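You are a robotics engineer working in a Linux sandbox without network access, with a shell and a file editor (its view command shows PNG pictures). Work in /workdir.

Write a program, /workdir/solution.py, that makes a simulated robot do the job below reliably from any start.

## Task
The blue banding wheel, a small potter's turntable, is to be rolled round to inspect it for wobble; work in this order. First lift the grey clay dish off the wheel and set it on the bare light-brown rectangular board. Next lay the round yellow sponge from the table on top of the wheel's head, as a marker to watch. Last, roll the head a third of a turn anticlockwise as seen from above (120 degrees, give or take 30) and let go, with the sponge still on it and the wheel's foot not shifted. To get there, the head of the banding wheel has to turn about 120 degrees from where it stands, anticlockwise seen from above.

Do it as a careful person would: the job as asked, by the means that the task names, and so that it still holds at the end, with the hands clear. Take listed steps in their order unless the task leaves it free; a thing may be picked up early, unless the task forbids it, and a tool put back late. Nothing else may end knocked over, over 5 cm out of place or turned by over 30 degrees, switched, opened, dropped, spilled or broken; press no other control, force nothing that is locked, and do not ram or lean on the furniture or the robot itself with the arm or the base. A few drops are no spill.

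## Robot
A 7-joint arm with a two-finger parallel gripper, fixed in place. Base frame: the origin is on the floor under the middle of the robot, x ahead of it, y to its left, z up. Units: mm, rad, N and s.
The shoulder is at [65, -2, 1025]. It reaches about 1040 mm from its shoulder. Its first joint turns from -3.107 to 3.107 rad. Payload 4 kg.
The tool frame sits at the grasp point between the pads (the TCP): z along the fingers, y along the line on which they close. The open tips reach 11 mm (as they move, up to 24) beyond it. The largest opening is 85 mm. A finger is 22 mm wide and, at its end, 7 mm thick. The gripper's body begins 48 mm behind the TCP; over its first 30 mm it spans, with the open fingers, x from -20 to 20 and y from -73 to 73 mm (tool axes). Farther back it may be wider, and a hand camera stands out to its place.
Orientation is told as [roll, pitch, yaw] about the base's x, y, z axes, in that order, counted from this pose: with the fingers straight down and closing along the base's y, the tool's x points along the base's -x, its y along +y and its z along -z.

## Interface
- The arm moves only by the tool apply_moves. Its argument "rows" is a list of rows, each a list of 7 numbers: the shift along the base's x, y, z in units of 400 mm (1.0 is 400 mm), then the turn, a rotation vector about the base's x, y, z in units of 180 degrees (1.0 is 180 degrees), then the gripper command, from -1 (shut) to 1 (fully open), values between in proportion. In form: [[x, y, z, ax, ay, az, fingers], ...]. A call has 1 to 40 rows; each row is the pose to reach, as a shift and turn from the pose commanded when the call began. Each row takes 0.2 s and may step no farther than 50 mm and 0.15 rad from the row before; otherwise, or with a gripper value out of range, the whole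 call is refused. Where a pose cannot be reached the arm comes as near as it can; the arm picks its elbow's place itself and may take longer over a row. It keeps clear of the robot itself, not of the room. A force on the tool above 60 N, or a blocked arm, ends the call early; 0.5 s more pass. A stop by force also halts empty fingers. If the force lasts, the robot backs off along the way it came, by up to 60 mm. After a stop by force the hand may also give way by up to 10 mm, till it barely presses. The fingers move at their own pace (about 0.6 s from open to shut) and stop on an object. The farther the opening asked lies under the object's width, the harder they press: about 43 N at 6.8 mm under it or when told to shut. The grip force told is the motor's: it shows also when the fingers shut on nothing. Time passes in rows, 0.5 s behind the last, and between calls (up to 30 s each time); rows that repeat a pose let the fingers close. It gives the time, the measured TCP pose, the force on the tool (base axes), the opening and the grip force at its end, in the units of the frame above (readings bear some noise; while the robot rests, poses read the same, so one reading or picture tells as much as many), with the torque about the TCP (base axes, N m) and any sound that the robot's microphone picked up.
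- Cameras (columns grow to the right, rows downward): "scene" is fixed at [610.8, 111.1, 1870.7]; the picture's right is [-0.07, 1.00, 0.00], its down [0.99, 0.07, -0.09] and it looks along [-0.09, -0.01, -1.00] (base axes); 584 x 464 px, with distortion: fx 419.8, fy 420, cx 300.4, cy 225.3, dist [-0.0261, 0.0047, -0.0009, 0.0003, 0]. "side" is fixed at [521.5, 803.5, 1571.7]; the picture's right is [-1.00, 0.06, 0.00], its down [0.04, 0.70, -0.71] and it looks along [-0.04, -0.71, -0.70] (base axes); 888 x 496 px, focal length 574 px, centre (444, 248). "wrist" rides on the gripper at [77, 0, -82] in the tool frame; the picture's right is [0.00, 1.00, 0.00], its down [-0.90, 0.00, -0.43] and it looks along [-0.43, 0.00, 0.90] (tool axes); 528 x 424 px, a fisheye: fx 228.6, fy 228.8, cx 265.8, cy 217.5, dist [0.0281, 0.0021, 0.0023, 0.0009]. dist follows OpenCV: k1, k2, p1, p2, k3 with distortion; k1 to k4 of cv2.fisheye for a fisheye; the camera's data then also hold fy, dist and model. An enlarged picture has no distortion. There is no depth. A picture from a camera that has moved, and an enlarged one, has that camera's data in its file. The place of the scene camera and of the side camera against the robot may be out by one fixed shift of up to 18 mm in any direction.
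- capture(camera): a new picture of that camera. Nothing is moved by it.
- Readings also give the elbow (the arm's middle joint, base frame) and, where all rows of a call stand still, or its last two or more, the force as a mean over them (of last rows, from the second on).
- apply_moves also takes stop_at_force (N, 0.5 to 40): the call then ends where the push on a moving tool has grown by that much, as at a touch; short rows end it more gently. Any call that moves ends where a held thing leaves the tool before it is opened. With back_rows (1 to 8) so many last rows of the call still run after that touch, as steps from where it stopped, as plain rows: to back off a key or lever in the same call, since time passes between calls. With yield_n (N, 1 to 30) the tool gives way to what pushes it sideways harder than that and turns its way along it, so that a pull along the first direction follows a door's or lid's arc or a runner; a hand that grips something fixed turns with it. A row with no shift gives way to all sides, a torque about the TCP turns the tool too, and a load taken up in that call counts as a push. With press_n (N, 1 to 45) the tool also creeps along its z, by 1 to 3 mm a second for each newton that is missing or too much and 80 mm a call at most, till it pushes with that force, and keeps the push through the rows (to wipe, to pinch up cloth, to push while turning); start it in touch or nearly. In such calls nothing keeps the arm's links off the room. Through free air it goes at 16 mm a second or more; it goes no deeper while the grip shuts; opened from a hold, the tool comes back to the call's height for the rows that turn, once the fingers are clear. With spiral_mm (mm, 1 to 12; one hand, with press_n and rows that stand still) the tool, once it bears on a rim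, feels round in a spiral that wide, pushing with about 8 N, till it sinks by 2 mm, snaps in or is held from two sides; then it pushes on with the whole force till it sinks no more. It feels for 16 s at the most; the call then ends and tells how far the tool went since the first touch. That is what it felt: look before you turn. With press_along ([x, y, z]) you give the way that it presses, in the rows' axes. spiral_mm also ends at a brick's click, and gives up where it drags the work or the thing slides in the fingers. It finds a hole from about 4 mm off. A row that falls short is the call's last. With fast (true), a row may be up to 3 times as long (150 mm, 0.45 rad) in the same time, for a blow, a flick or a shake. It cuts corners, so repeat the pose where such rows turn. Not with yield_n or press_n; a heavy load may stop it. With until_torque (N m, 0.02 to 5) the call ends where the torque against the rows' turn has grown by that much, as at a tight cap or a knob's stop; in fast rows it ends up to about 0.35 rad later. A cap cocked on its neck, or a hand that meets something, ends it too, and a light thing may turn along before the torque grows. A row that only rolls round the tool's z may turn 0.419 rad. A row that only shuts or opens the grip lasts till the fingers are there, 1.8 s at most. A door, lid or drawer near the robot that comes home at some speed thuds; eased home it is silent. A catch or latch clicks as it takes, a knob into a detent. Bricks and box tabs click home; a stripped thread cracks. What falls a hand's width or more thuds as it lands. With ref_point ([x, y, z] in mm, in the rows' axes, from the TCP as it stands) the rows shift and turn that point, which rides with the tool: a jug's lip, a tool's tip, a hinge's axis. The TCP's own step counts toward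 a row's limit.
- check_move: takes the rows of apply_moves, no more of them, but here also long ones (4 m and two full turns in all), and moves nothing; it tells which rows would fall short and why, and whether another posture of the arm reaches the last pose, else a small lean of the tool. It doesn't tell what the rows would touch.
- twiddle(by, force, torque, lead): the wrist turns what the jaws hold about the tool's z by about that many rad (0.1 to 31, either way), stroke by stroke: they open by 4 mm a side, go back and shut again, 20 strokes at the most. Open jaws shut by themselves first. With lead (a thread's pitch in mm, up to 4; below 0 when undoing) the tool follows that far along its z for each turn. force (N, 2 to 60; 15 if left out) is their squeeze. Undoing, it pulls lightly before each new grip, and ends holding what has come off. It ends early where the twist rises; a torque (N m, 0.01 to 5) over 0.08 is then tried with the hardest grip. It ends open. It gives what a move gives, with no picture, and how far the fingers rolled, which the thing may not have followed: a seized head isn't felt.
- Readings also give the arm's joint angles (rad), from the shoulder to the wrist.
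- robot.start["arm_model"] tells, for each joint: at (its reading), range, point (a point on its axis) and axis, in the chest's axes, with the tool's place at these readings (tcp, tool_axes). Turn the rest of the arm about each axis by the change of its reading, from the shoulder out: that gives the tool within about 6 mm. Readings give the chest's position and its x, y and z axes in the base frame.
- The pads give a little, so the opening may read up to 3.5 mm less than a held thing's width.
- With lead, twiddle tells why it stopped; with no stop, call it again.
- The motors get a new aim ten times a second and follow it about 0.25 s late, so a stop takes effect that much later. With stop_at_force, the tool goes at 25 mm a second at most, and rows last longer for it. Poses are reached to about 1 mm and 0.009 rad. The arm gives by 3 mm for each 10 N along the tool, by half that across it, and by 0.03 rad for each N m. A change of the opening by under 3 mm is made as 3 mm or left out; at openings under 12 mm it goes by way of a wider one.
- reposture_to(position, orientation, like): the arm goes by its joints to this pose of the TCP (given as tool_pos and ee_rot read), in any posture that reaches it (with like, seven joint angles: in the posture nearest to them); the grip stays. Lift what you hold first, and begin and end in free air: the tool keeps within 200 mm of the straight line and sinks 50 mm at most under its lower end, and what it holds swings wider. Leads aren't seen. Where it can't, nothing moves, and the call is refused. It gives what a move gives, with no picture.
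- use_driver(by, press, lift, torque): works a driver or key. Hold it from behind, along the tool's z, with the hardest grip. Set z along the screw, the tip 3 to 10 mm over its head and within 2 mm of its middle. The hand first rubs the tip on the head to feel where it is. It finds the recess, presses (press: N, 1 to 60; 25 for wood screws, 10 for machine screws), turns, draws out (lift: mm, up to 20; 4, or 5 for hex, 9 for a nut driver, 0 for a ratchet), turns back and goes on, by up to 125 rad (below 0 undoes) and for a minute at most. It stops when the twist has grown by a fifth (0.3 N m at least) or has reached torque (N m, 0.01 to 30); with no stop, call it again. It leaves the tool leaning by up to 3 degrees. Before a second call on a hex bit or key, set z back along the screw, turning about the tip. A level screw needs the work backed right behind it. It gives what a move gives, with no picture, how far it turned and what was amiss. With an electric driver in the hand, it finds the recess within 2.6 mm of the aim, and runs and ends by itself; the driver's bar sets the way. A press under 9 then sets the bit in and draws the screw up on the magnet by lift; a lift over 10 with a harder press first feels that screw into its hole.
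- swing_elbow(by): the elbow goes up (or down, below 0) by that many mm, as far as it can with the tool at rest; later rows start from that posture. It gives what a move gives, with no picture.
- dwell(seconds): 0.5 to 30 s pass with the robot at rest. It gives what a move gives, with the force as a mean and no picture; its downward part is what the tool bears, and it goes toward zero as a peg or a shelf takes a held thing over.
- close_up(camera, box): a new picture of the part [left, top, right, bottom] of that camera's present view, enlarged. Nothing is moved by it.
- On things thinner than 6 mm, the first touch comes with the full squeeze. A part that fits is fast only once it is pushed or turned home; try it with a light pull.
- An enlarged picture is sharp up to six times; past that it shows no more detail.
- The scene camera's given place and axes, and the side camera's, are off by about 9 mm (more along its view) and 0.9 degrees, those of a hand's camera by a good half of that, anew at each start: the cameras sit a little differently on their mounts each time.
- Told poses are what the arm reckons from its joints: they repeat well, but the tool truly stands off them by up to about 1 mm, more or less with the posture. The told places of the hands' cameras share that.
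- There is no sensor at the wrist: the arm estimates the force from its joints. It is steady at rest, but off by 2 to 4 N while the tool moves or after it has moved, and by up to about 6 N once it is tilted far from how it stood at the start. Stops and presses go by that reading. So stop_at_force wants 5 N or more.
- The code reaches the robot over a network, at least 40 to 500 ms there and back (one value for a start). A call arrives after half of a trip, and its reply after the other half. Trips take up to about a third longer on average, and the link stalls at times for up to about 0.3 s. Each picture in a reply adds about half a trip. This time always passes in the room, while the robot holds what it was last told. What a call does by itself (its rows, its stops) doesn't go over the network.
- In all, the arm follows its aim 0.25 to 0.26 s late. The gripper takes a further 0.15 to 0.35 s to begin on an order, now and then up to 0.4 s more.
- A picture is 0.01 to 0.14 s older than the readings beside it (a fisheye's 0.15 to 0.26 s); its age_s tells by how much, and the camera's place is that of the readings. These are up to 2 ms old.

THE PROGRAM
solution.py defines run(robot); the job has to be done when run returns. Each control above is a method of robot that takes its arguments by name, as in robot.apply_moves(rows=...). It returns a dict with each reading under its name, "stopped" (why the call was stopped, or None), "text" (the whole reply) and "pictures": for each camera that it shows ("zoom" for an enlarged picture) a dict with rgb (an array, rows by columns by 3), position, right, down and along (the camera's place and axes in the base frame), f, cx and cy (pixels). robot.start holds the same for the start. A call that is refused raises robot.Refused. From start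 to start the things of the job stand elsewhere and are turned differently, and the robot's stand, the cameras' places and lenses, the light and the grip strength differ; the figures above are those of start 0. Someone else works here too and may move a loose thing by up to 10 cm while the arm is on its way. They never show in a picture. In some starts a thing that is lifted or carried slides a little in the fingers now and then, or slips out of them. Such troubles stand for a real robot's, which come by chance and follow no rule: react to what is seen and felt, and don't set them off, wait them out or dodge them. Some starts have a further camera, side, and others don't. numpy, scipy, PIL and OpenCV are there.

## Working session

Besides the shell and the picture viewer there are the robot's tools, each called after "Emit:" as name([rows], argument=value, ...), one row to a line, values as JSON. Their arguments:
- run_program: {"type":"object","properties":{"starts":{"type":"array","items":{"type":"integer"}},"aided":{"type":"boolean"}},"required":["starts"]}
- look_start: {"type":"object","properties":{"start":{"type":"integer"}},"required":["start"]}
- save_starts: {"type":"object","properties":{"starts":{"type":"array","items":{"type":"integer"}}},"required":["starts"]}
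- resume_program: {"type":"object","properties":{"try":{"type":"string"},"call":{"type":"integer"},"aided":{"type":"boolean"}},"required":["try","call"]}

Start 0 reads:
t: 0.0
tool_pos: [220.2, 304.3, 1186.7]
ee_rot: [0.002, 0.002, -0.003]
ft_force: [0.0, 0.0, 0.0]
ft_torque: [0.0, 0.0, 0.0]
finger_gap: 85.2
finger_force: 0.1
joint angles: [1.108, 0.079, 0.033, 1.325, -0.005, 1.737, 2.061]
elbow: [79.9, 27.9, 1444.2]
chest position: [0.0, -0.1, 1024.8]
chest axes: [[1.0, -0.0002, 0.0], [0.0002, 1.0, 0.0], [0.0, 0.0, 1.0]]
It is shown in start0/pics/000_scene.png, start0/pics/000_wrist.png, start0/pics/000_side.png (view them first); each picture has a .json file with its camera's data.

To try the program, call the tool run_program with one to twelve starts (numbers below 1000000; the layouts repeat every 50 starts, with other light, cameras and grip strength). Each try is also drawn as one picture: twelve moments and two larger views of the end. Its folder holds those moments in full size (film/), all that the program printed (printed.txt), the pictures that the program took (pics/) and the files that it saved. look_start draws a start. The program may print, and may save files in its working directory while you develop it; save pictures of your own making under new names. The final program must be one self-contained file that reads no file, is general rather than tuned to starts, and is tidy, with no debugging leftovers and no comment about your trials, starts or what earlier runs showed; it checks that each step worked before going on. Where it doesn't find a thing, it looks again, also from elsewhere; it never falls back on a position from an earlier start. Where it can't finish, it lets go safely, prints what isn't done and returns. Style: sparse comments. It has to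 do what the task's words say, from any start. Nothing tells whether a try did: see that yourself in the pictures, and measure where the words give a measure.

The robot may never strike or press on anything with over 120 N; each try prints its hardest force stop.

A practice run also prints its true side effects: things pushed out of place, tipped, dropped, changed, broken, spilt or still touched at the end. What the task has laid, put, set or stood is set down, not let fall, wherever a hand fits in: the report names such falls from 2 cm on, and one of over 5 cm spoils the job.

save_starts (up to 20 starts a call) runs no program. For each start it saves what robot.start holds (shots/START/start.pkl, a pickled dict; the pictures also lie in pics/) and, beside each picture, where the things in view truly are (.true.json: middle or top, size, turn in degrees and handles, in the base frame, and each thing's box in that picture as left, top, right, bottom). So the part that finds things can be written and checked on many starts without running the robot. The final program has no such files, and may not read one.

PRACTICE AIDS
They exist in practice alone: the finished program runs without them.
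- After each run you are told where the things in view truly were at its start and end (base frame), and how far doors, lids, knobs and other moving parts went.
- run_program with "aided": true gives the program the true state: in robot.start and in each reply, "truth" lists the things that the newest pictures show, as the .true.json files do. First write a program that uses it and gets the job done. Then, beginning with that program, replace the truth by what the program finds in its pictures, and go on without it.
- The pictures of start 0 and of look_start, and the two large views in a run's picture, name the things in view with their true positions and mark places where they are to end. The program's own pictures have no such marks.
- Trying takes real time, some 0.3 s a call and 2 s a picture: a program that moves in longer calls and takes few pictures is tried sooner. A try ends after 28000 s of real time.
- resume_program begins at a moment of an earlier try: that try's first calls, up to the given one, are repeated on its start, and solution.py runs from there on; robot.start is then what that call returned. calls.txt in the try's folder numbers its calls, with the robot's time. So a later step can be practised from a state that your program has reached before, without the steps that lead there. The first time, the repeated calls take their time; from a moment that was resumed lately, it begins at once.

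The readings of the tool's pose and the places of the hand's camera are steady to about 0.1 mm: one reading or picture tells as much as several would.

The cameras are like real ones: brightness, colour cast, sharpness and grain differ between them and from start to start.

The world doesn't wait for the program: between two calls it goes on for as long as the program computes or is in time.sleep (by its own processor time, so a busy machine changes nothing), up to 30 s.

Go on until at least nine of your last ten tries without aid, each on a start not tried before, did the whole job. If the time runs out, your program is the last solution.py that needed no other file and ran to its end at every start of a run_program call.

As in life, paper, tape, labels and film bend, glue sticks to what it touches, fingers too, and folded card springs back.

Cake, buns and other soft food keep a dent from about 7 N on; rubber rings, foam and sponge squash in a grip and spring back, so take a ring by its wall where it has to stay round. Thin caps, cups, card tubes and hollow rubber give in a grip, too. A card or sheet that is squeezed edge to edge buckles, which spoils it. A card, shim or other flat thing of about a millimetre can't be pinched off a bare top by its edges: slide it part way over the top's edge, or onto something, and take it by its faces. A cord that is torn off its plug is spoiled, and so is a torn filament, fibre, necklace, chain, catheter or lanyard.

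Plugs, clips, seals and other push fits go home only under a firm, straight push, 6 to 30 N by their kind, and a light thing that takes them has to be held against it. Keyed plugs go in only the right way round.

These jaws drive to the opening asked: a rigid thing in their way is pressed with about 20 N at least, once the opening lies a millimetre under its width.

```bash
cd /workdir; ls -laR . | head -50; cat start0/pics/*.json; nproc; free -g; python3 -c "import cv2, scipy, numpy; print(cv2.__version__, scipy.__version__, numpy.__version__)"
```

```text
.:
total 16
drwxr-xr-x  4 agent agent 4096 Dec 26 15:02 .
drwxr-xr-x 22 root  root  4096 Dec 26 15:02 ..
drwxr-xr-x  2 agent agent 4096 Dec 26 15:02 pics
drwxr-xr-x  3 agent agent 4096 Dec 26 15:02 start0

./pics:
total 8
drwxr-xr-x 2 agent agent 4096 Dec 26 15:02 .
drwxr-xr-x 4 agent agent 4096 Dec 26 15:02 ..

./start0:
total 12
drwxr-xr-x 3 agent agent 4096 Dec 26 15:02 .
drwxr-xr-x 4 agent agent 4096 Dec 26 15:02 ..
drwxr-xr-x 2 agent agent 4096 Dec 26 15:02 pics

./start0/pics:
total 1188
drwxr-xr-x 2 agent agent   4096 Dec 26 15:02 .
drwxr-xr-x 3 agent agent   4096 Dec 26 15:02 ..
-rw-r--r-- 1 agent agent    275 Jan  1  1970 000_scene.json
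-rw-r--r-- 1 agent agent 334741 Jan  1  1970 000_scene.png
-rw-r--r-- 1 agent agent    194 Jan  1  1970 000_side.json
-rw-r--r-- 1 agent agent 593474 Jan  1  1970 000_side.png
-rw-r--r-- 1 agent agent    266 Jan  1  1970 000_wrist.json
-rw-r--r-- 1 agent agent 263383 Jan  1  1970 000_wrist.png
{"position": [610.8, 111.1, 1870.7], "right": [-0.0701, 0.9975, 0.0], "down": [0.9933, 0.0698, -0.0917], "along": [-0.0915, -0.0064, -0.9958], "f": 419.8, "cx": 300.4, "cy": 225.3, "fy": 420.0, "dist": [-0.0261, 0.0047, -0.0009, 0.0003, 0], "model": "radial", "age_s": 0.038}{"position": [521.5, 803.5, 1571.7], "right": [-0.9985, 0.0554, 0.0], "down": [0.039, 0.7034, -0.7097], "along": [-0.0393, -0.7086, -0.7045], "f": 574.4, "cx": 444.0, "cy": 248.0, "age_s": 0.04}{"position": [142.4, 304.3, 1268.0], "right": [0.0038, 1.0, 0.0028], "down": [0.9033, -0.0045, 0.429], "along": [0.429, 0.0009, -0.9033], "f": 228.6, "cx": 265.8, "cy": 217.5, "fy": 228.8, "dist": [0.0281, 0.0021, 0.0023, 0.0009], "model": "fisheye", "age_s": 0.182}2
               total        used        free      shared  buff/cache   available
Mem:               3           0           3           0           0           3
Swap:              0           0           0
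4.12.0 1.16.1 2.3.5
```

View /workdir/start0/pics/000_scene.png

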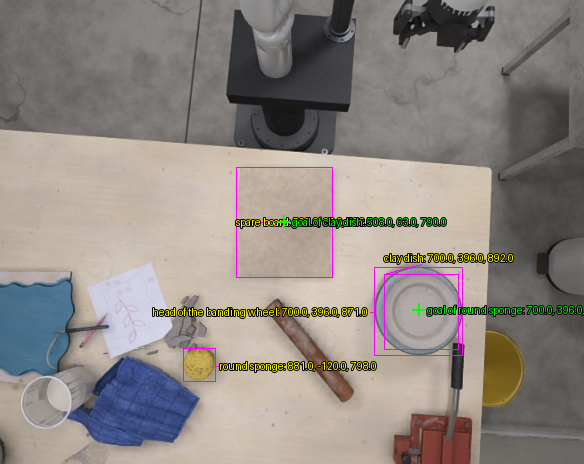

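View /workdir/start0/pics/000_wrist.png

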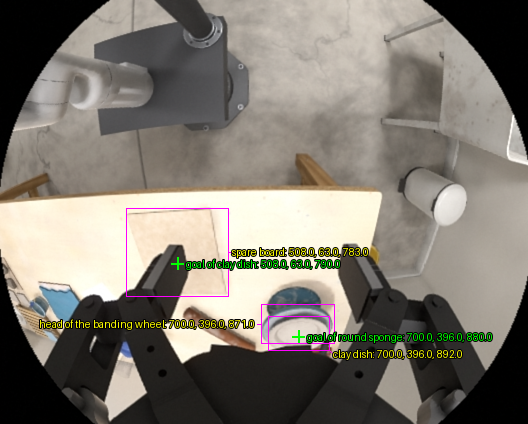

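View /workdir/start0/pics/000_side.png

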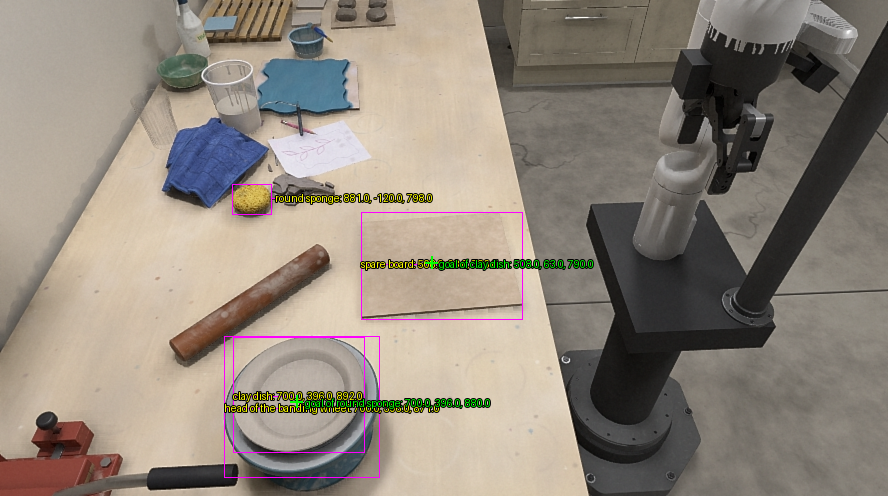

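Emit:
save_starts(starts=[0,1,2,3,4,5,6,7,8,9,10,11,12,13,14,15,16,17,18,19])

```text
shots/0: start.pkl, pics/000_scene.true.json, pics/000_wrist.true.json, pics/000_side.true.json
shots/1: start.pkl, pics/000_scene.true.json, pics/000_wrist.true.json, pics/000_side.true.json
shots/2: start.pkl, pics/000_scene.true.json, pics/000_wrist.true.json, pics/000_side.true.json
shots/3: start.pkl, pics/000_scene.true.json, pics/000_wrist.true.json, pics/000_side.true.json
shots/4: start.pkl, pics/000_scene.true.json, pics/000_wrist.true.json, pics/000_side.true.json
shots/5: start.pkl, pics/000_scene.true.json, pics/000_wrist.true.json, pics/000_side.true.json
shots/6: start.pkl, pics/000_scene.true.json, pics/000_wrist.true.json, pics/000_side.true.json
shots/7: start.pkl, pics/000_scene.true.json, pics/000_wrist.true.json, pics/000_side.true.json
shots/8: start.pkl, pics/000_scene.true.json, pics/000_wrist.true.json, pics/000_side.true.json
shots/9: start.pkl, pics/000_scene.true.json, pics/000_wrist.true.json, pics/000_side.true.json
shots/10: start.pkl, pics/000_scene.true.json, pics/000_wrist.true.json, pics/000_side.true.json
shots/11: start.pkl, pics/000_scene.true.json, pics/000_wrist.true.json, pics/000_side.true.json
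shots/12: start.pkl, pics/000_scene.true.json, pics/000_wrist.true.json, pics/000_side.true.json
shots/13: start.pkl, pics/000_scene.true.json, pics/000_wrist.true.json, pics/000_side.true.json
shots/14: start.pkl, pics/000_scene.true.json, pics/000_wrist.true.json, pics/000_side.true.json
shots/15: start.pkl, pics/000_scene.true.json, pics/000_wrist.true.json, pics/000_side.true.json
shots/16: start.pkl, pics/000_scene.true.json, pics/000_wrist.true.json, pics/000_side.true.json
shots/17: start.pkl, pics/000_scene.true.json, pics/000_wrist.true.json, pics/000_side.true.json
shots/18: start.pkl, pics/000_scene.true.json, pics/000_wrist.true.json, pics/000_side.true.json
shots/19: start.pkl, pics/000_scene.true.json, pics/000_wrist.true.json, pics/000_side.true.json
```

```bash
cd /workdir; ls shots/0 shots/0/pics; cat shots/0/pics/000_scene.true.json; echo; python3 -c "
import pickle
s=pickle.load(open('shots/0/start.pkl','rb'))
for k,v in s.items():
    if k=='pictures':
        for c,p in v.items(): print(c,{a:(b if a!='rgb' else b.shape) for a,b in p.items()})
    else: print(k,v)
"
python3 - <<'E'
import json,pickle
for i in range(20):
    t=json.load(open(f'/workdir/shots/{i}/pics/000_scene.true.json'))
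    s=pickle.load(open(f'/workdir/shots/{i}/start.pkl','rb'))
    print(i,s['tool_pos'],s['ee_rot'],list(s['pictures']),s['pictures']['scene']['position'],s['pictures']['scene']['rgb'].shape)
    print('   ',t)
E
```

```text
shots/0:
pics
start.pkl

shots/0/pics:
000_scene.json
000_scene.png
000_scene.true.json
000_side.json
000_side.png
000_side.true.json
000_wrist.json
000_wrist.png
000_wrist.true.json
{"time_s": 0.0, "things": [{"name": "clay dish", "centre": [700.0, 396.0, 892.0], "size": [170.0, 170.0, 24.0], "yaw": -90.0, "tilt": 0, "foot_top_z": [880.0, 904.0], "box": [384, 274, 458, 349]}, {"name": "spare board", "centre": [508.0, 63.0, 783.0], "size": [280.0, 240.0, 7.0], "yaw": -177.0, "tilt": 0, "foot_top_z": [780.0, 787.0], "box": [236, 167, 332, 277]}, {"name": "round sponge", "centre": [881.0, -120.0, 798.0], "corners": [[913.0, -139.0, 798.0], [897.0, -86.0, 799.0], [846.0, -103.0, 798.0], [865.0, -154.0, 798.0]], "top_z": 817.0, "box": [183, 348, 215, 381]}, {"name": "banding wheel", "top": [700.0, 396.0, 880.0], "size": [140.0, 140.0], "yaw": -90.0}, {"name": "head of the banding wheel", "centre": [700.0, 396.0, 871.0], "handles": [[598.0, 396.0, 874.0]], "moves": "turns", "axis": [0.0, 0.0, 1.0], "pivot": [700.0, 396.0, 860.0], "now": -0.0, "shut_open": [0.0, 360.0], "box": [374, 267, 462, 355]}]}
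stopped None
text t: 0.0
tool_pos: [220.2, 304.3, 1186.7]
ee_rot: [0.002, 0.002, -0.003]
ft_force: [0.0, 0.0, 0.0]
ft_torque: [0.0, 0.0, 0.0]
finger_gap: 85.2
finger_force: 0.1
joint angles: [1.108, 0.079, 0.033, 1.325, -0.005, 1.737, 2.061]
elbow: [79.9, 27.9, 1444.2]
chest position: [0.0, -0.1, 1024.8]
chest axes: [[1.0, -0.0002, 0.0], [0.0002, 1.0, 0.0], [0.0, 0.0, 1.0]]
t 0.0
tool_pos [220.2, 304.3, 1186.7]
ee_rot [0.002, 0.002, -0.003]
ft_force [0.0, 0.0, 0.0]
ft_torque [0.0, 0.0, 0.0]
finger_gap 85.2
finger_force 0.1
joint angles [1.108, 0.079, 0.033, 1.325, -0.005, 1.737, 2.061]
elbow [79.9, 27.9, 1444.2]
chest position [0.0, -0.1, 1024.8]
chest axes [[1.0, -0.0002, 0.0], [0.0002, 1.0, 0.0], [0.0, 0.0, 1.0]]
scene {'position': array([ 610.8,  111.1, 1870.7]), 'right': array([-0.0701,  0.9975,  0.    ]), 'down': array([ 0.9933,  0.0698, -0.0917]), 'along': array([-0.0915, -0.0064, -0.9958]), 'f': 419.8, 'cx': 300.4, 'cy': 225.3, 'fy': 420.0, 'dist': array([-0.0261,  0.0047, -0.0009,  0.0003,  0.    ]), 'model': 'radial', 'age_s': 0.038, 'rgb': (464, 584, 3)}
wrist {'position': array([ 142.4,  304.3, 1268. ]), 'right': array([0.0038, 1.    , 0.0028]), 'down': array([ 0.9033, -0.0045,  0.429 ]), 'along': array([ 4.290e-01,  9.000e-04, -9.033e-01]), 'f': 228.6, 'cx': 265.8, 'cy': 217.5, 'fy': 228.8, 'dist': array([0.0281, 0.0021, 0.0023, 0.0009]), 'model': 'fisheye', 'age_s': 0.182, 'rgb': (424, 528, 3)}
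side {'position': array([ 521.5,  803.5, 1571.7]), 'right': array([-0.9985,  0.0554,  0.    ]), 'down': array([ 0.039 ,  0.7034, -0.7097]), 'along': array([-0.0393, -0.7086, -0.7045]), 'f': 574.4, 'cx': 444.0, 'cy': 248.0, 'age_s': 0.04, 'rgb': (496, 888, 3)}
arm_model {'at': [1.10863, 0.07941, 0.03281, 1.32488, -0.00541, 1.7366, 2.06158], 'range': [[-3.05433, 3.05433], [-2.19911, 2.19911], [-3.05433, 3.05433], [0.03491, 2.53073], [-3.05433, 3.05433], [-2.04204, 2.04204], [-3.05433, 3.05433]], 'point': [[60.0, 0.0, -128.4], [64.8, -2.4, 0.0], [78.0, 9.7, 209.7], [79.8, 27.7, 419.4], [171.7, 211.6, 454.0], [221.1, 303.7, 471.5], [220.6, 304.1, 304.1]], 'axis': [[0.0, 0.0, 1.0], [-0.8951, 0.4458, 0.0], [-0.0354, -0.071, -0.9969], [-0.8801, 0.4748, -0.0026], [-0.4678, -0.8681, -0.1658], [-0.8805, 0.474, 0.0028], [0.0021, -0.002, 1.0]], 'slides': [False, False, False, False, False, False, False], 'tcp': [220.3, 304.4, 162.0], 'tool_axes': [[-1.0, 0.0031, 0.0021], [0.0031, 1.0, 0.002], [-0.0021, 0.002, -1.0]]}
0 [220.2, 304.3, 1186.7] [0.002, 0.002, -0.003] ['scene', 'wrist', 'side'] [ 610.8  111.1 1870.7] (464, 584, 3)
    {'time_s': 0.0, 'things': [{'name': 'clay dish', 'centre': [700.0, 396.0, 892.0], 'size': [170.0, 170.0, 24.0], 'yaw': -90.0, 'tilt': 0, 'foot_top_z': [880.0, 904.0], 'box': [384, 274, 458, 349]}, {'name': 'spare board', 'centre': [508.0, 63.0, 783.0], 'size': [280.0, 240.0, 7.0], 'yaw': -177.0, 'tilt': 0, 'foot_top_z': [780.0, 787.0], 'box': [236, 167, 332, 277]}, {'name': 'round sponge', 'centre': [881.0, -120.0, 798.0], 'corners': [[913.0, -139.0, 798.0], [897.0, -86.0, 799.0], [846.0, -103.0, 798.0], [865.0, -154.0, 798.0]], 'top_z': 817.0, 'box': [183, 348, 215, 381]}, {'name': 'banding wheel', 'top': [700.0, 396.0, 880.0], 'size': [140.0, 140.0], 'yaw':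 -90.0}, {'name': 'head of the banding wheel', 'centre': [700.0, 396.0, 871.0], 'handles': [[598.0, 396.0, 874.0]], 'moves': 'turns', 'axis': [0.0, 0.0, 1.0], 'pivot': [700.0, 396.0, 860.0], 'now': -0.0, 'shut_open': [0.0, 360.0], 'box': [374, 267, 462, 355]}]}
1 [223.2, 303.1, 1173.9] [0.001, 0.0, 0.0] ['scene', 'wrist', 'side'] [ 739.   225.8 1821. ] (464, 584, 3)
    {'time_s': 0.0, 'things': [{'name': 'clay dish', 'centre': [843.0, 365.0, 892.0], 'size': [170.0, 170.0, 24.0], 'yaw': -90.0, 'tilt': 0, 'foot_top_z': [880.0, 904.0], 'box': [288, 342, 362, 420]}, {'name': 'spare board', 'centre': [416.0, 82.0, 783.0], 'size': [280.0, 240.0, 7.0], 'yaw': 57.0, 'tilt': 0, 'foot_top_z': [780.0, 787.0], 'box': [259, 129, 375, 246]}, {'name': 'round sponge', 'centre': [831.0, -70.0, 798.0], 'corners': [[863.0, -89.0, 798.0], [847.0, -36.0, 799.0], [796.0, -53.0, 798.0], [815.0, -104.0, 798.0]], 'top_z': 817.0, 'box': [174, 264, 203, 292]}, {'name': 'banding wheel', 'top': [843.0, 365.0, 880.0], 'size': [140.0, 140.0], 'yaw': -90.0}, {'name': 'head of the banding wheel', 'centre': [843.0, 365.0, 871.0], 'handles': [[741.0, 365.0, 874.0]], 'moves': 'turns', 'axis': [0.0, 0.0, 1.0], 'pivot': [843.0, 365.0, 860.0], 'now': -0.0, 'shut_open': [0.0, 360.0], 'box': [281, 334, 367, 425]}]}
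2 [227.9, 365.5, 1095.9] [-0.002, 0.0, -0.002] ['scene', 'wrist', 'side'] [ 468.8  145.8 1807.5] (464, 584, 3)
    {'time_s': 0.0, 'things': [{'name': 'clay dish', 'centre': [810.0, 415.0, 892.0], 'size': [170.0, 170.0, 24.0], 'yaw': -90.0, 'tilt': 0, 'foot_top_z': [880.0, 904.0], 'box': [230, 83, 311, 157]}, {'name': 'spare board', 'centre': [531.0, 303.0, 783.0], 'size': [280.0, 240.0, 7.0], 'yaw': 24.0, 'tilt': 0, 'foot_top_z': [780.0, 787.0], 'box': [191, 201, 313, 337]}, {'name': 'round sponge', 'centre': [831.0, -20.0, 798.0], 'corners': [[863.0, -39.0, 798.0], [847.0, 14.0, 799.0], [796.0, -3.0, 798.0], [815.0, -54.0, 798.0]], 'top_z': 817.0, 'box': [428, 204, 464, 238]}, {'name': 'banding wheel', 'top': [810.0, 415.0, 880.0], 'size': [140.0, 140.0], 'yaw': -90.0}, {'name': 'head of the banding wheel', 'centre': [810.0, 415.0, 871.0], 'handles': [[708.0, 415.0, 874.0]], 'moves': 'turns', 'axis': [0.0, 0.0, 1.0], 'pivot': [810.0, 415.0, 860.0], 'now': -0.0, 'shut_open': [0.0, 360.0], 'box': [224, 80, 318, 170]}]}
3 [447.6, 19.7, 1090.0] [0.0, -0.002, 0.0] ['scene', 'wrist', 'side'] [ 590.4  155.6 1859.4] (464, 584, 3)
    {'time_s': 0.0, 'things': [{'name': 'clay dish', 'centre': [799.0, 315.0, 892.0], 'size': [170.0, 170.0, 24.0], 'yaw': -90.0, 'tilt': 0, 'foot_top_z': [880.0, 904.0], 'box': [221, 340, 293, 415]}, {'name': 'spare board', 'centre': [446.0, 73.0, 783.0], 'size': [280.0, 240.0, 7.0], 'yaw': 101.0, 'tilt': 0, 'foot_top_z': [780.0, 787.0], 'box': [276, 180, 407, 293]}, {'name': 'round sponge', 'centre': [881.0, -120.0, 798.0], 'corners': [[913.0, -139.0, 798.0], [897.0, -86.0, 799.0], [846.0, -103.0, 798.0], [865.0, -154.0, 798.0]], 'top_z': 817.0, 'box': [152, 217, 181, 246]}, {'name': 'banding wheel', 'top': [799.0, 315.0, 880.0], 'size': [140.0, 140.0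], 'yaw': -90.0}, {'name': 'head of the banding wheel', 'centre': [799.0, 315.0, 871.0], 'handles': [[697.0, 315.0, 874.0]], 'moves': 'turns', 'axis': [0.0, 0.0, 1.0], 'pivot': [799.0, 315.0, 860.0], 'now': -0.0, 'shut_open': [0.0, 360.0], 'box': [215, 331, 300, 419]}]}
4 [365.6, 231.4, 1172.2] [-0.002, 0.0, 0.0] ['scene', 'wrist', 'side'] [ 645.8  450.  1787.6] (464, 584, 3)
    {'time_s': 0.0, 'things': [{'name': 'clay dish', 'centre': [528.0, 415.0, 892.0], 'size': [170.0, 170.0, 24.0], 'yaw': -90.0, 'tilt': 0, 'foot_top_z': [880.0, 904.0], 'box': [300, 328, 396, 426]}, {'name': 'spare board', 'centre': [341.0, 69.0, 783.0], 'size': [280.0, 240.0, 7.0], 'yaw': 79.0, 'tilt': 0, 'foot_top_z': [780.0, 787.0], 'box': [264, 142, 403, 276]}, {'name': 'round sponge', 'centre': [781.0, -20.0, 798.0], 'corners': [[813.0, -39.0, 798.0], [797.0, 14.0, 799.0], [746.0, -3.0, 798.0], [765.0, -54.0, 798.0]], 'top_z': 817.0, 'box': [122, 246, 158, 281]}, {'name': 'banding wheel', 'top': [528.0, 415.0, 880.0], 'size': [140.0, 140.0], 'yaw': -90.0}, {'name': 'head of the banding wheel', 'centre': [528.0, 415.0, 871.0], 'handles': [[426.0, 415.0, 874.0]], 'moves': 'turns', 'axis': [0.0, 0.0, 1.0], 'pivot': [528.0, 415.0, 860.0], 'now': -0.0, 'shut_open': [0.0, 360.0], 'box': [292, 321, 403, 436]}]}
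5 [366.5, -85.0, 1180.5] [-0.002, 0.0, 0.003] ['scene', 'wrist', 'side'] [ 664.9  -16.1 1822.6] (464, 584, 3)
    {'time_s': 0.0, 'things': [{'name': 'clay dish', 'centre': [725.0, 315.0, 892.0], 'size': [170.0, 170.0, 24.0], 'yaw': -90.0, 'tilt': 0, 'foot_top_z': [880.0, 904.0], 'box': [339, 143, 416, 218]}, {'name': 'spare board', 'centre': [442.0, 58.0, 783.0], 'size': [280.0, 240.0, 7.0], 'yaw': 148.0, 'tilt': 0, 'foot_top_z': [780.0, 787.0], 'box': [147, 172, 295, 325]}, {'name': 'round sponge', 'centre': [831.0, -120.0, 798.0], 'corners': [[863.0, -139.0, 798.0], [847.0, -86.0, 799.0], [796.0, -103.0, 798.0], [815.0, -154.0, 798.0]], 'top_z': 817.0, 'box': [329, 366, 364, 402]}, {'name': 'banding wheel', 'top': [725.0, 315.0, 880.0], 'size': [140.0, 140.0], 'yaw': -90.0}, {'name': 'head of the banding wheel', 'centre': [725.0, 315.0, 871.0], 'handles': [[623.0, 315.0, 874.0]], 'moves': 'turns', 'axis': [0.0, 0.0, 1.0], 'pivot': [725.0, 315.0, 860.0], 'now': -0.0, 'shut_open': [0.0, 360.0], 'box': [330, 139, 421, 228]}]}
6 [142.3, 348.2, 1107.0] [0.0, 0.0, 0.0] ['scene', 'wrist', 'side'] [ 650.2  158.8 1840.6] (464, 584, 3)
    {'time_s': 0.0, 'things': [{'name': 'clay dish', 'centre': [737.0, 415.0, 892.0], 'size': [170.0, 170.0, 24.0], 'yaw': -90.0, 'tilt': 0, 'foot_top_z': [880.0, 904.0], 'box': [376, 221, 441, 286]}, {'name': 'spare board', 'centre': [401.0, 290.0, 783.0], 'size': [280.0, 240.0, 7.0], 'yaw': 136.0, 'tilt': 0, 'foot_top_z': [780.0, 787.0], 'box': [251, 134, 348, 238]}, {'name': 'round sponge', 'centre': [831.0, -20.0, 798.0], 'corners': [[863.0, -39.0, 798.0], [847.0, 14.0, 799.0], [796.0, -3.0, 798.0], [815.0, -54.0, 798.0]], 'top_z': 817.0, 'box': [276, 354, 303, 383]}, {'name': 'banding wheel', 'top': [737.0, 415.0, 880.0], 'size': [140.0, 140.0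], 'yaw': -90.0}, {'name': 'head of the banding wheel', 'centre': [737.0, 415.0, 871.0], 'handles': [[635.0, 415.0, 874.0]], 'moves': 'turns', 'axis': [0.0, 0.0, 1.0], 'pivot': [737.0, 415.0, 860.0], 'now': -0.0, 'shut_open': [0.0, 360.0], 'box': [367, 217, 445, 293]}]}
7 [444.5, -116.0, 1121.1] [-0.002, 0.0, -0.002] ['scene', 'wrist', 'side'] [ 602.3  -40.6 1831.5] (464, 584, 3)
    {'time_s': 0.0, 'things': [{'name': 'clay dish', 'centre': [669.0, 365.0, 892.0], 'size': [170.0, 170.0, 24.0], 'yaw': -90.0, 'tilt': 0, 'foot_top_z': [880.0, 904.0], 'box': [322, 84, 409, 165]}, {'name': 'spare board', 'centre': [508.0, 128.0, 783.0], 'size': [280.0, 240.0, 7.0], 'yaw': -1.0, 'tilt': 0, 'foot_top_z': [780.0, 787.0], 'box': [187, 171, 342, 307]}, {'name': 'round sponge', 'centre': [881.0, -70.0, 798.0], 'corners': [[913.0, -89.0, 798.0], [897.0, -36.0, 799.0], [846.0, -53.0, 798.0], [865.0, -104.0, 798.0]], 'top_z': 817.0, 'box': [413, 346, 453, 386]}, {'name': 'banding wheel', 'top': [669.0, 365.0, 880.0], 'size': [140.0, 140.0], 'yaw': -90.0}, {'name': 'head of the banding wheel', 'centre': [669.0, 365.0, 871.0], 'handles': [[567.0, 365.0, 874.0]], 'moves': 'turns', 'axis': [0.0, 0.0, 1.0], 'pivot': [669.0, 365.0, 860.0], 'now': -0.0, 'shut_open': [0.0, 360.0], 'box': [313, 81, 415, 179]}, {'name': 'clay scrap', 'centre': [729.0, -126.0, 783.0], 'size': [23.0, 20.0, 6.0], 'yaw': -90.0, 'tilt': 0, 'foot_top_z': [780.0, 786.0], 'box': [346, 373, 356, 385]}]}
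8 [360.8, 106.5, 1185.4] [0.0, 0.0, 0.0] ['scene', 'wrist', 'side'] [ 763.2   39.  1797. ] (464, 584, 3)
    {'time_s': 0.0, 'things': [{'name': 'clay dish', 'centre': [829.0, 265.0, 892.0], 'size': [170.0, 170.0, 24.0], 'yaw': -90.0, 'tilt': 0, 'foot_top_z': [880.0, 904.0], 'box': [383, 278, 472, 370]}, {'name': 'spare board', 'centre': [443.0, -39.0, 783.0], 'size': [280.0, 240.0, 7.0], 'yaw': -8.0, 'tilt': 0, 'foot_top_z': [780.0, 787.0], 'box': [182, 126, 295, 253]}, {'name': 'round sponge', 'centre': [831.0, -170.0, 798.0], 'corners': [[863.0, -189.0, 798.0], [847.0, -136.0, 799.0], [796.0, -153.0, 798.0], [815.0, -204.0, 798.0]], 'top_z': 817.0, 'box': [195, 355, 233, 394]}, {'name': 'banding wheel', 'top': [829.0, 265.0, 880.0], 'size': [140.0, 140.0], 'yaw': -90.0}, {'name': 'head of the banding wheel', 'centre': [829.0, 265.0, 871.0], 'handles': [[727.0, 265.0, 874.0]], 'moves': 'turns', 'axis': [0.0, 0.0, 1.0], 'pivot': [829.0, 265.0, 860.0], 'now': -0.0, 'shut_open': [0.0, 360.0], 'box': [372, 271, 477, 377]}]}
9 [283.7, 246.6, 1178.7] [0.0, 0.0, 0.0] ['scene', 'wrist', 'side'] [ 567.4  411.9 1777.4] (464, 584, 3)
    {'time_s': 0.0, 'things': [{'name': 'clay dish', 'centre': [525.0, 365.0, 892.0], 'size': [170.0, 170.0, 24.0], 'yaw': -90.0, 'tilt': 0, 'foot_top_z': [880.0, 904.0], 'box': [264, 337, 356, 433]}, {'name': 'spare board', 'centre': [343.0, -84.0, 783.0], 'size': [280.0, 240.0, 7.0], 'yaw': -74.0, 'tilt': 0, 'foot_top_z': [780.0, 787.0], 'box': [234, 121, 379, 252]}, {'name': 'round sponge', 'centre': [781.0, -70.0, 798.0], 'corners': [[813.0, -89.0, 798.0], [797.0, -36.0, 799.0], [746.0, -53.0, 798.0], [765.0, -104.0, 798.0]], 'top_z': 817.0, 'box': [117, 232, 152, 264]}, {'name': 'banding wheel', 'top': [525.0, 365.0, 880.0], 'size': [140.0, 140.0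], 'yaw': -90.0}, {'name': 'head of the banding wheel', 'centre': [525.0, 365.0, 871.0], 'handles': [[423.0, 365.0, 874.0]], 'moves': 'turns', 'axis': [0.0, 0.0, 1.0], 'pivot': [525.0, 365.0, 860.0], 'now': -0.0, 'shut_open': [0.0, 360.0], 'box': [256, 330, 363, 442]}]}
10 [459.0, -28.5, 1126.1] [0.0, -0.002, 0.0] ['scene', 'wrist', 'side'] [ 738.8  215.2 1831.9] (464, 584, 3)
    {'time_s': 0.0, 'things': [{'name': 'clay dish', 'centre': [650.0, 390.0, 892.0], 'size': [170.0, 170.0, 24.0], 'yaw': -90.0, 'tilt': 0, 'foot_top_z': [880.0, 904.0], 'box': [379, 347, 477, 449]}, {'name': 'spare board', 'centre': [419.0, 2.0, 783.0], 'size': [280.0, 240.0, 7.0], 'yaw': -155.0, 'tilt': 0, 'foot_top_z': [780.0, 787.0], 'box': [252, 136, 379, 270]}, {'name': 'round sponge', 'centre': [831.0, -120.0, 798.0], 'corners': [[863.0, -139.0, 798.0], [847.0, -86.0, 799.0], [796.0, -103.0, 798.0], [815.0, -154.0, 798.0]], 'top_z': 817.0, 'box': [137, 304, 176, 342]}, {'name': 'banding wheel', 'top': [650.0, 390.0, 880.0], 'size': [140.0, 140.0], 'yaw': -90.0}, {'name': 'head of the banding wheel', 'centre': [650.0, 390.0, 871.0], 'handles': [[548.0, 390.0, 874.0]], 'moves': 'turns', 'axis': [0.0, 0.0, 1.0], 'pivot': [650.0, 390.0, 860.0], 'now': -0.0, 'shut_open': [0.0, 360.0], 'box': [368, 338, 483, 458]}, {'name': 'clay scrap', 'centre': [679.0, -176.0, 783.0], 'size': [23.0, 20.0, 6.0], 'yaw': -90.0, 'tilt': 0, 'foot_top_z': [780.0, 786.0], 'box': [177, 247, 190, 254]}, {'name': 'clay scrap', 'centre': [707.0, -155.0, 792.0], 'size': [30.0, 84.0, 25.0], 'yaw': -87.0, 'tilt': 13, 'foot_top_z': [776.0, 808.0], 'box': [163, 251, 199, 281]}, {'name': 'clay scrap', 'centre': [720.0, -153.0, 783.0], 'size': [22.0, 21.0, 6.0], 'yaw': -90.0, 'tilt': 0, 'foot_top_z': [780.0, 786.0], 'box': [177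, 267, 182, 278]}]}
11 [486.3, 242.6, 1100.5] [0.0, 0.0, -0.002] ['scene', 'wrist', 'side'] [ 676.8   74.7 1795.4] (464, 584, 3)
    {'time_s': 0.0, 'things': [{'name': 'clay dish', 'centre': [825.0, 365.0, 892.0], 'size': [170.0, 170.0, 24.0], 'yaw': -90.0, 'tilt': 0, 'foot_top_z': [880.0, 904.0], 'box': [304, 66, 382, 143]}, {'name': 'spare board', 'centre': [484.0, 114.0, 783.0], 'size': [280.0, 240.0, 7.0], 'yaw': 51.0, 'tilt': 0, 'foot_top_z': [780.0, 787.0], 'box': [142, 168, 288, 318]}, {'name': 'round sponge', 'centre': [831.0, -70.0, 798.0], 'corners': [[863.0, -89.0, 798.0], [847.0, -36.0, 799.0], [796.0, -53.0, 798.0], [815.0, -104.0, 798.0]], 'top_z': 817.0, 'box': [354, 280, 386, 312]}, {'name': 'banding wheel', 'top': [825.0, 365.0, 880.0], 'size': [140.0, 140.0], 'yaw': -90.0}, {'name': 'head of the banding wheel', 'centre': [825.0, 365.0, 871.0], 'handles': [[723.0, 365.0, 874.0]], 'moves': 'turns', 'axis': [0.0, 0.0, 1.0], 'pivot': [825.0, 365.0, 860.0], 'now': -0.0, 'shut_open': [0.0, 360.0], 'box': [296, 63, 387, 154]}]}
12 [424.6, -176.8, 1089.1] [0.002, -0.002, -0.002] ['scene', 'wrist', 'side'] [ 432.1  417.2 1821.1] (464, 584, 3)
    {'time_s': 0.0, 'things': [{'name': 'clay dish', 'centre': [700.0, 429.0, 892.0], 'size': [170.0, 170.0, 24.0], 'yaw': -90.0, 'tilt': 0, 'foot_top_z': [880.0, 904.0], 'box': [109, 312, 200, 405]}, {'name': 'spare board', 'centre': [445.0, -58.0, 783.0], 'size': [280.0, 240.0, 7.0], 'yaw': -116.0, 'tilt': 0, 'foot_top_z': [780.0, 787.0], 'box': [268, 124, 419, 265]}, {'name': 'round sponge', 'centre': [881.0, -70.0, 798.0], 'corners': [[913.0, -89.0, 798.0], [897.0, -36.0, 799.0], [846.0, -53.0, 798.0], [865.0, -104.0, 798.0]], 'top_z': 817.0, 'box': [159, 123, 191, 153]}, {'name': 'banding wheel', 'top': [700.0, 429.0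, 880.0], 'size': [140.0, 140.0], 'yaw': -90.0}, {'name': 'head of the banding wheel', 'centre': [700.0, 429.0, 871.0], 'handles': [[598.0, 429.0, 874.0]], 'moves': 'turns', 'axis': [0.0, 0.0, 1.0], 'pivot': [700.0, 429.0, 860.0], 'now': -0.0, 'shut_open': [0.0, 360.0], 'box': [105, 305, 211, 414]}, {'name': 'clay scrap', 'centre': [729.0, -125.0, 783.0], 'size': [23.0, 20.0, 6.0], 'yaw': -90.0, 'tilt': 0, 'foot_top_z': [780.0, 786.0], 'box': [238, 133, 245, 143]}]}
13 [370.3, 67.9, 1163.3] [0.002, -0.002, -0.005] ['scene', 'wrist', 'side'] [ 517.4  148.5 1833.9] (464, 584, 3)
    {'time_s': 0.0, 'things': [{'name': 'clay dish', 'centre': [728.0, 315.0, 892.0], 'size': [170.0, 170.0, 24.0], 'yaw': -90.0, 'tilt': 0, 'foot_top_z': [880.0, 904.0], 'box': [218, 334, 288, 406]}, {'name': 'spare board', 'centre': [370.0, 206.0, 783.0], 'size': [280.0, 240.0, 7.0], 'yaw': 5.0, 'tilt': 0, 'foot_top_z': [780.0, 787.0], 'box': [285, 195, 415, 322]}, {'name': 'round sponge', 'centre': [781.0, -120.0, 798.0], 'corners': [[813.0, -139.0, 798.0], [797.0, -86.0, 799.0], [746.0, -103.0, 798.0], [765.0, -154.0, 798.0]], 'top_z': 817.0, 'box': [151, 217, 179, 244]}, {'name': 'banding wheel', 'top': [728.0, 315.0, 880.0], 'size': [140.0, 140.0], 'yaw': -90.0}, {'name': 'head of the banding wheel', 'centre': [728.0, 315.0, 871.0], 'handles': [[626.0, 315.0, 874.0]], 'moves': 'turns', 'axis': [0.0, 0.0, 1.0], 'pivot': [728.0, 315.0, 860.0], 'now': -0.0, 'shut_open': [0.0, 360.0], 'box': [213, 325, 295, 409]}]}
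14 [430.8, -160.7, 1120.8] [0.0, 0.0, 0.0] ['scene', 'wrist', 'side'] [ 399.9  146.3 1827.3] (464, 584, 3)
    {'time_s': 0.0, 'things': [{'name': 'clay dish', 'centre': [691.0, 365.0, 892.0], 'size': [170.0, 170.0, 24.0], 'yaw': -90.0, 'tilt': 0, 'foot_top_z': [880.0, 904.0], 'box': [152, 154, 226, 227]}, {'name': 'spare board', 'centre': [424.0, -51.0, 783.0], 'size': [280.0, 240.0, 7.0], 'yaw': 167.0, 'tilt': 0, 'foot_top_z': [780.0, 787.0], 'box': [335, 215, 437, 333]}, {'name': 'round sponge', 'centre': [831.0, -70.0, 798.0], 'corners': [[863.0, -89.0, 798.0], [847.0, -36.0, 799.0], [796.0, -53.0, 798.0], [815.0, -104.0, 798.0]], 'top_z': 817.0, 'box': [343, 101, 374, 131]}, {'name': 'banding wheel', 'top': [691.0, 365.0, 880.0], 'size': [140.0, 140.0], 'yaw': -90.0}, {'name': 'head of the banding wheel', 'centre': [691.0, 365.0, 871.0], 'handles': [[589.0, 365.0, 874.0]], 'moves': 'turns', 'axis': [0.0, 0.0, 1.0], 'pivot': [691.0, 365.0, 860.0], 'now': -0.0, 'shut_open': [0.0, 360.0], 'box': [147, 149, 236, 236]}, {'name': 'clay scrap', 'centre': [679.0, -126.0, 783.0], 'size': [23.0, 20.0, 6.0], 'yaw': -90.0, 'tilt': 0, 'foot_top_z': [780.0, 786.0], 'box': [388, 165, 395, 174]}, {'name': 'clay scrap', 'centre': [707.0, -105.0, 792.0], 'size': [30.0, 84.0, 25.0], 'yaw': -87.0, 'tilt': 13, 'foot_top_z': [776.0, 808.0], 'box': [377, 142, 387, 177]}, {'name': 'clay scrap', 'centre': [720.0, -103.0, 783.0], 'size': [22.0, 21.0, 6.0], 'yaw': -90.0, 'tilt': 0, 'foot_top_z': [780.0, 786.0], 'box': [374, 152, 380, 160]}]}
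15 [331.9, 177.0, 1166.0] [0.0, 0.0, 0.0] ['scene', 'wrist', 'side'] [ 753.7  223.7 1796.7] (464, 584, 3)
    {'time_s': 0.0, 'things': [{'name': 'clay dish', 'centre': [525.0, 365.0, 892.0], 'size': [170.0, 170.0, 24.0], 'yaw': -90.0, 'tilt': 0, 'foot_top_z': [880.0, 904.0], 'box': [391, 318, 501, 430]}, {'name': 'spare board', 'centre': [343.0, 99.0, 783.0], 'size': [280.0, 240.0, 7.0], 'yaw': -1.0, 'tilt': 0, 'foot_top_z': [780.0, 787.0], 'box': [245, 155, 418, 327]}, {'name': 'round sponge', 'centre': [781.0, -70.0, 798.0], 'corners': [[813.0, -89.0, 798.0], [797.0, -36.0, 799.0], [746.0, -53.0, 798.0], [765.0, -104.0, 798.0]], 'top_z': 817.0, 'box': [115, 386, 162, 434]}, {'name': 'banding wheel', 'top': [525.0, 365.0, 880.0], 'size': [140.0, 140.0], 'yaw': -90.0}, {'name': 'head of the banding wheel', 'centre': [525.0, 365.0, 871.0], 'handles': [[423.0, 365.0, 874.0]], 'moves': 'turns', 'axis': [0.0, 0.0, 1.0], 'pivot': [525.0, 365.0, 860.0], 'now': -0.0, 'shut_open': [0.0, 360.0], 'box': [378, 311, 508, 443]}]}
16 [375.6, 7.0, 1138.6] [0.0, 0.0, 0.002] ['scene', 'wrist', 'side'] [ 779.2  179.3 1830.1] (464, 584, 3)
    {'time_s': 0.0, 'things': [{'name': 'clay dish', 'centre': [631.0, 365.0, 892.0], 'size': [170.0, 170.0, 24.0], 'yaw': -90.0, 'tilt': 0, 'foot_top_z': [880.0, 904.0], 'box': [384, 312, 486, 417]}, {'name': 'spare board', 'centre': [421.0, 100.0, 783.0], 'size': [280.0, 240.0, 7.0], 'yaw': -90.0, 'tilt': 0, 'foot_top_z': [780.0, 787.0], 'box': [240, 148, 410, 300]}, {'name': 'round sponge', 'centre': [881.0, -70.0, 798.0], 'corners': [[913.0, -89.0, 798.0], [897.0, -36.0, 799.0], [846.0, -53.0, 798.0], [865.0, -104.0, 798.0]], 'top_z': 817.0, 'box': [127, 388, 171, 434]}, {'name': 'banding wheel', 'top': [631.0, 365.0, 880.0], 'size': [140.0, 140.0],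 'yaw': -90.0}, {'name': 'head of the banding wheel', 'centre': [631.0, 365.0, 871.0], 'handles': [[529.0, 365.0, 874.0]], 'moves': 'turns', 'axis': [0.0, 0.0, 1.0], 'pivot': [631.0, 365.0, 860.0], 'now': -0.0, 'shut_open': [0.0, 360.0], 'box': [371, 304, 492, 428]}]}
17 [375.5, 36.0, 1158.8] [0.004, -0.002, -0.002] ['scene', 'wrist', 'side'] [ 657.1  379.6 1748.6] (464, 584, 3)
    {'time_s': 0.0, 'things': [{'name': 'clay dish', 'centre': [771.0, 362.0, 892.0], 'size': [170.0, 170.0, 24.0], 'yaw': -88.0, 'tilt': 0, 'foot_top_z': [880.0, 904.0], 'box': [190, 332, 289, 436]}, {'name': 'spare board', 'centre': [445.0, 124.0, 783.0], 'size': [280.0, 240.0, 7.0], 'yaw': -102.0, 'tilt': 0, 'foot_top_z': [780.0, 787.0], 'box': [286, 148, 420, 288]}, {'name': 'round sponge', 'centre': [781.0, -70.0, 798.0], 'corners': [[813.0, -89.0, 798.0], [797.0, -36.0, 799.0], [746.0, -53.0, 798.0], [765.0, -104.0, 798.0]], 'top_z': 817.0, 'box': [158, 172, 193, 207]}, {'name': 'banding wheel', 'top': [756.0, 365.0, 880.0], 'size': [140.0, 140.0], 'yaw': -90.0}, {'name': 'head of the banding wheel', 'centre': [756.0, 365.0, 871.0], 'handles': [[654.0, 365.0, 874.0]], 'moves': 'turns', 'axis': [0.0, 0.0, 1.0], 'pivot': [756.0, 365.0, 860.0], 'now': 0.0, 'shut_open': [0.0, 360.0], 'box': [199, 322, 307, 443]}]}
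18 [433.2, 154.5, 1181.9] [0.0, 0.0, -0.002] ['scene', 'wrist', 'side'] [ 634.2   80.9 1820.4] (464, 584, 3)
    {'time_s': 0.0, 'things': [{'name': 'clay dish', 'centre': [795.0, 365.0, 892.0], 'size': [170.0, 170.0, 24.0], 'yaw': -90.0, 'tilt': 0, 'foot_top_z': [880.0, 904.0], 'box': [337, 87, 413, 161]}, {'name': 'spare board', 'centre': [420.0, 144.0, 783.0], 'size': [280.0, 240.0, 7.0], 'yaw': -24.0, 'tilt': 0, 'foot_top_z': [780.0, 787.0], 'box': [150, 162, 290, 293]}, {'name': 'round sponge', 'centre': [831.0, -70.0, 798.0], 'corners': [[863.0, -89.0, 798.0], [847.0, -36.0, 799.0], [796.0, -53.0, 798.0], [815.0, -104.0, 798.0]], 'top_z': 817.0, 'box': [372, 295, 404, 327]}, {'name': 'banding wheel', 'top': [795.0, 365.0, 880.0], 'size': [140.0, 140.0], 'yaw': -90.0}, {'name': 'head of the banding wheel', 'centre': [795.0, 365.0, 871.0], 'handles': [[693.0, 365.0, 874.0]], 'moves': 'turns', 'axis': [0.0, 0.0, 1.0], 'pivot': [795.0, 365.0, 860.0], 'now': -0.0, 'shut_open': [0.0, 360.0], 'box': [329, 84, 417, 171]}]}
19 [241.8, 400.2, 1094.9] [0.0, 0.0, 0.0] ['scene', 'wrist', 'side'] [ 811.1   93.8 1862.3] (464, 584, 3)
    {'time_s': 0.0, 'things': [{'name': 'clay dish', 'centre': [881.0, 315.0, 892.0], 'size': [170.0, 170.0, 24.0], 'yaw': -90.0, 'tilt': 0, 'foot_top_z': [880.0, 904.0], 'box': [371, 324, 453, 410]}, {'name': 'spare board', 'centre': [620.0, 196.0, 783.0], 'size': [280.0, 240.0, 7.0], 'yaw': 97.0, 'tilt': 0, 'foot_top_z': [780.0, 787.0], 'box': [280, 200, 409, 312]}, {'name': 'round sponge', 'centre': [881.0, -120.0, 798.0], 'corners': [[913.0, -139.0, 798.0], [897.0, -86.0, 799.0], [846.0, -103.0, 798.0], [865.0, -154.0, 798.0]], 'top_z': 817.0, 'box': [195, 353, 229, 388]}, {'name': 'banding wheel', 'top': [881.0, 315.0, 880.0], 'size': [140.0, 140.0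], 'yaw': -90.0}, {'name': 'head of the banding wheel', 'centre': [881.0, 315.0, 871.0], 'handles': [[779.0, 315.0, 874.0]], 'moves': 'turns', 'axis': [0.0, 0.0, 1.0], 'pivot': [881.0, 315.0, 860.0], 'now': -0.0, 'shut_open': [0.0, 360.0], 'box': [361, 316, 458, 417]}]}
```

```bash
cd /workdir; mkdir -p dev; cat > dev/mont.py <<'E'
import pickle,sys,cv2,numpy as np
def mont(ims,cols,out,scale=1):
    h=max(i.shape[0] for i in ims); w=max(i.shape[1] for i in ims)
    rows=(len(ims)+cols-1)//cols
    M=np.zeros((rows*h,cols*w,3),np.uint8)
    for k,i in enumerate(ims):
        M[k//cols*h:k//cols*h+i.shape[0],k%cols*w:k%cols*w+i.shape[1]]=i
    if scale!=1: M=cv2.resize(M,None,fx=scale,fy=scale,interpolation=cv2.INTER_AREA)
    cv2.imwrite(out,M[:,:,::-1])
if __name__=='__main__':
    cam=sys.argv[1]; ids=[int(a) for a in sys.argv[4:]]
    ims=[]
    for i in ids:
        s=pickle.load(open(f'/workdir/shots/{i}/start.pkl','rb'))
        if cam not in s['pictures']: continue
        im=s['pictures'][cam]['rgb'].copy()
        cv2.putText(im,str(i),(5,25),0,0.9,(255,0,0),2)
        ims.append(im)
    mont(ims,int(sys.argv[3]),sys.argv[2])
E
python3 dev/mont.py scene dev/m1.png 3 1 2 3 4 5 6 7 8 9; python3 dev/mont.py scene dev/m2.png 3 10 11 12 13 14 15 16 17 19;  python3 dev/mont.py side dev/m3.png 2 1 2 3 4 5 6
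```

```text
(no output)
```

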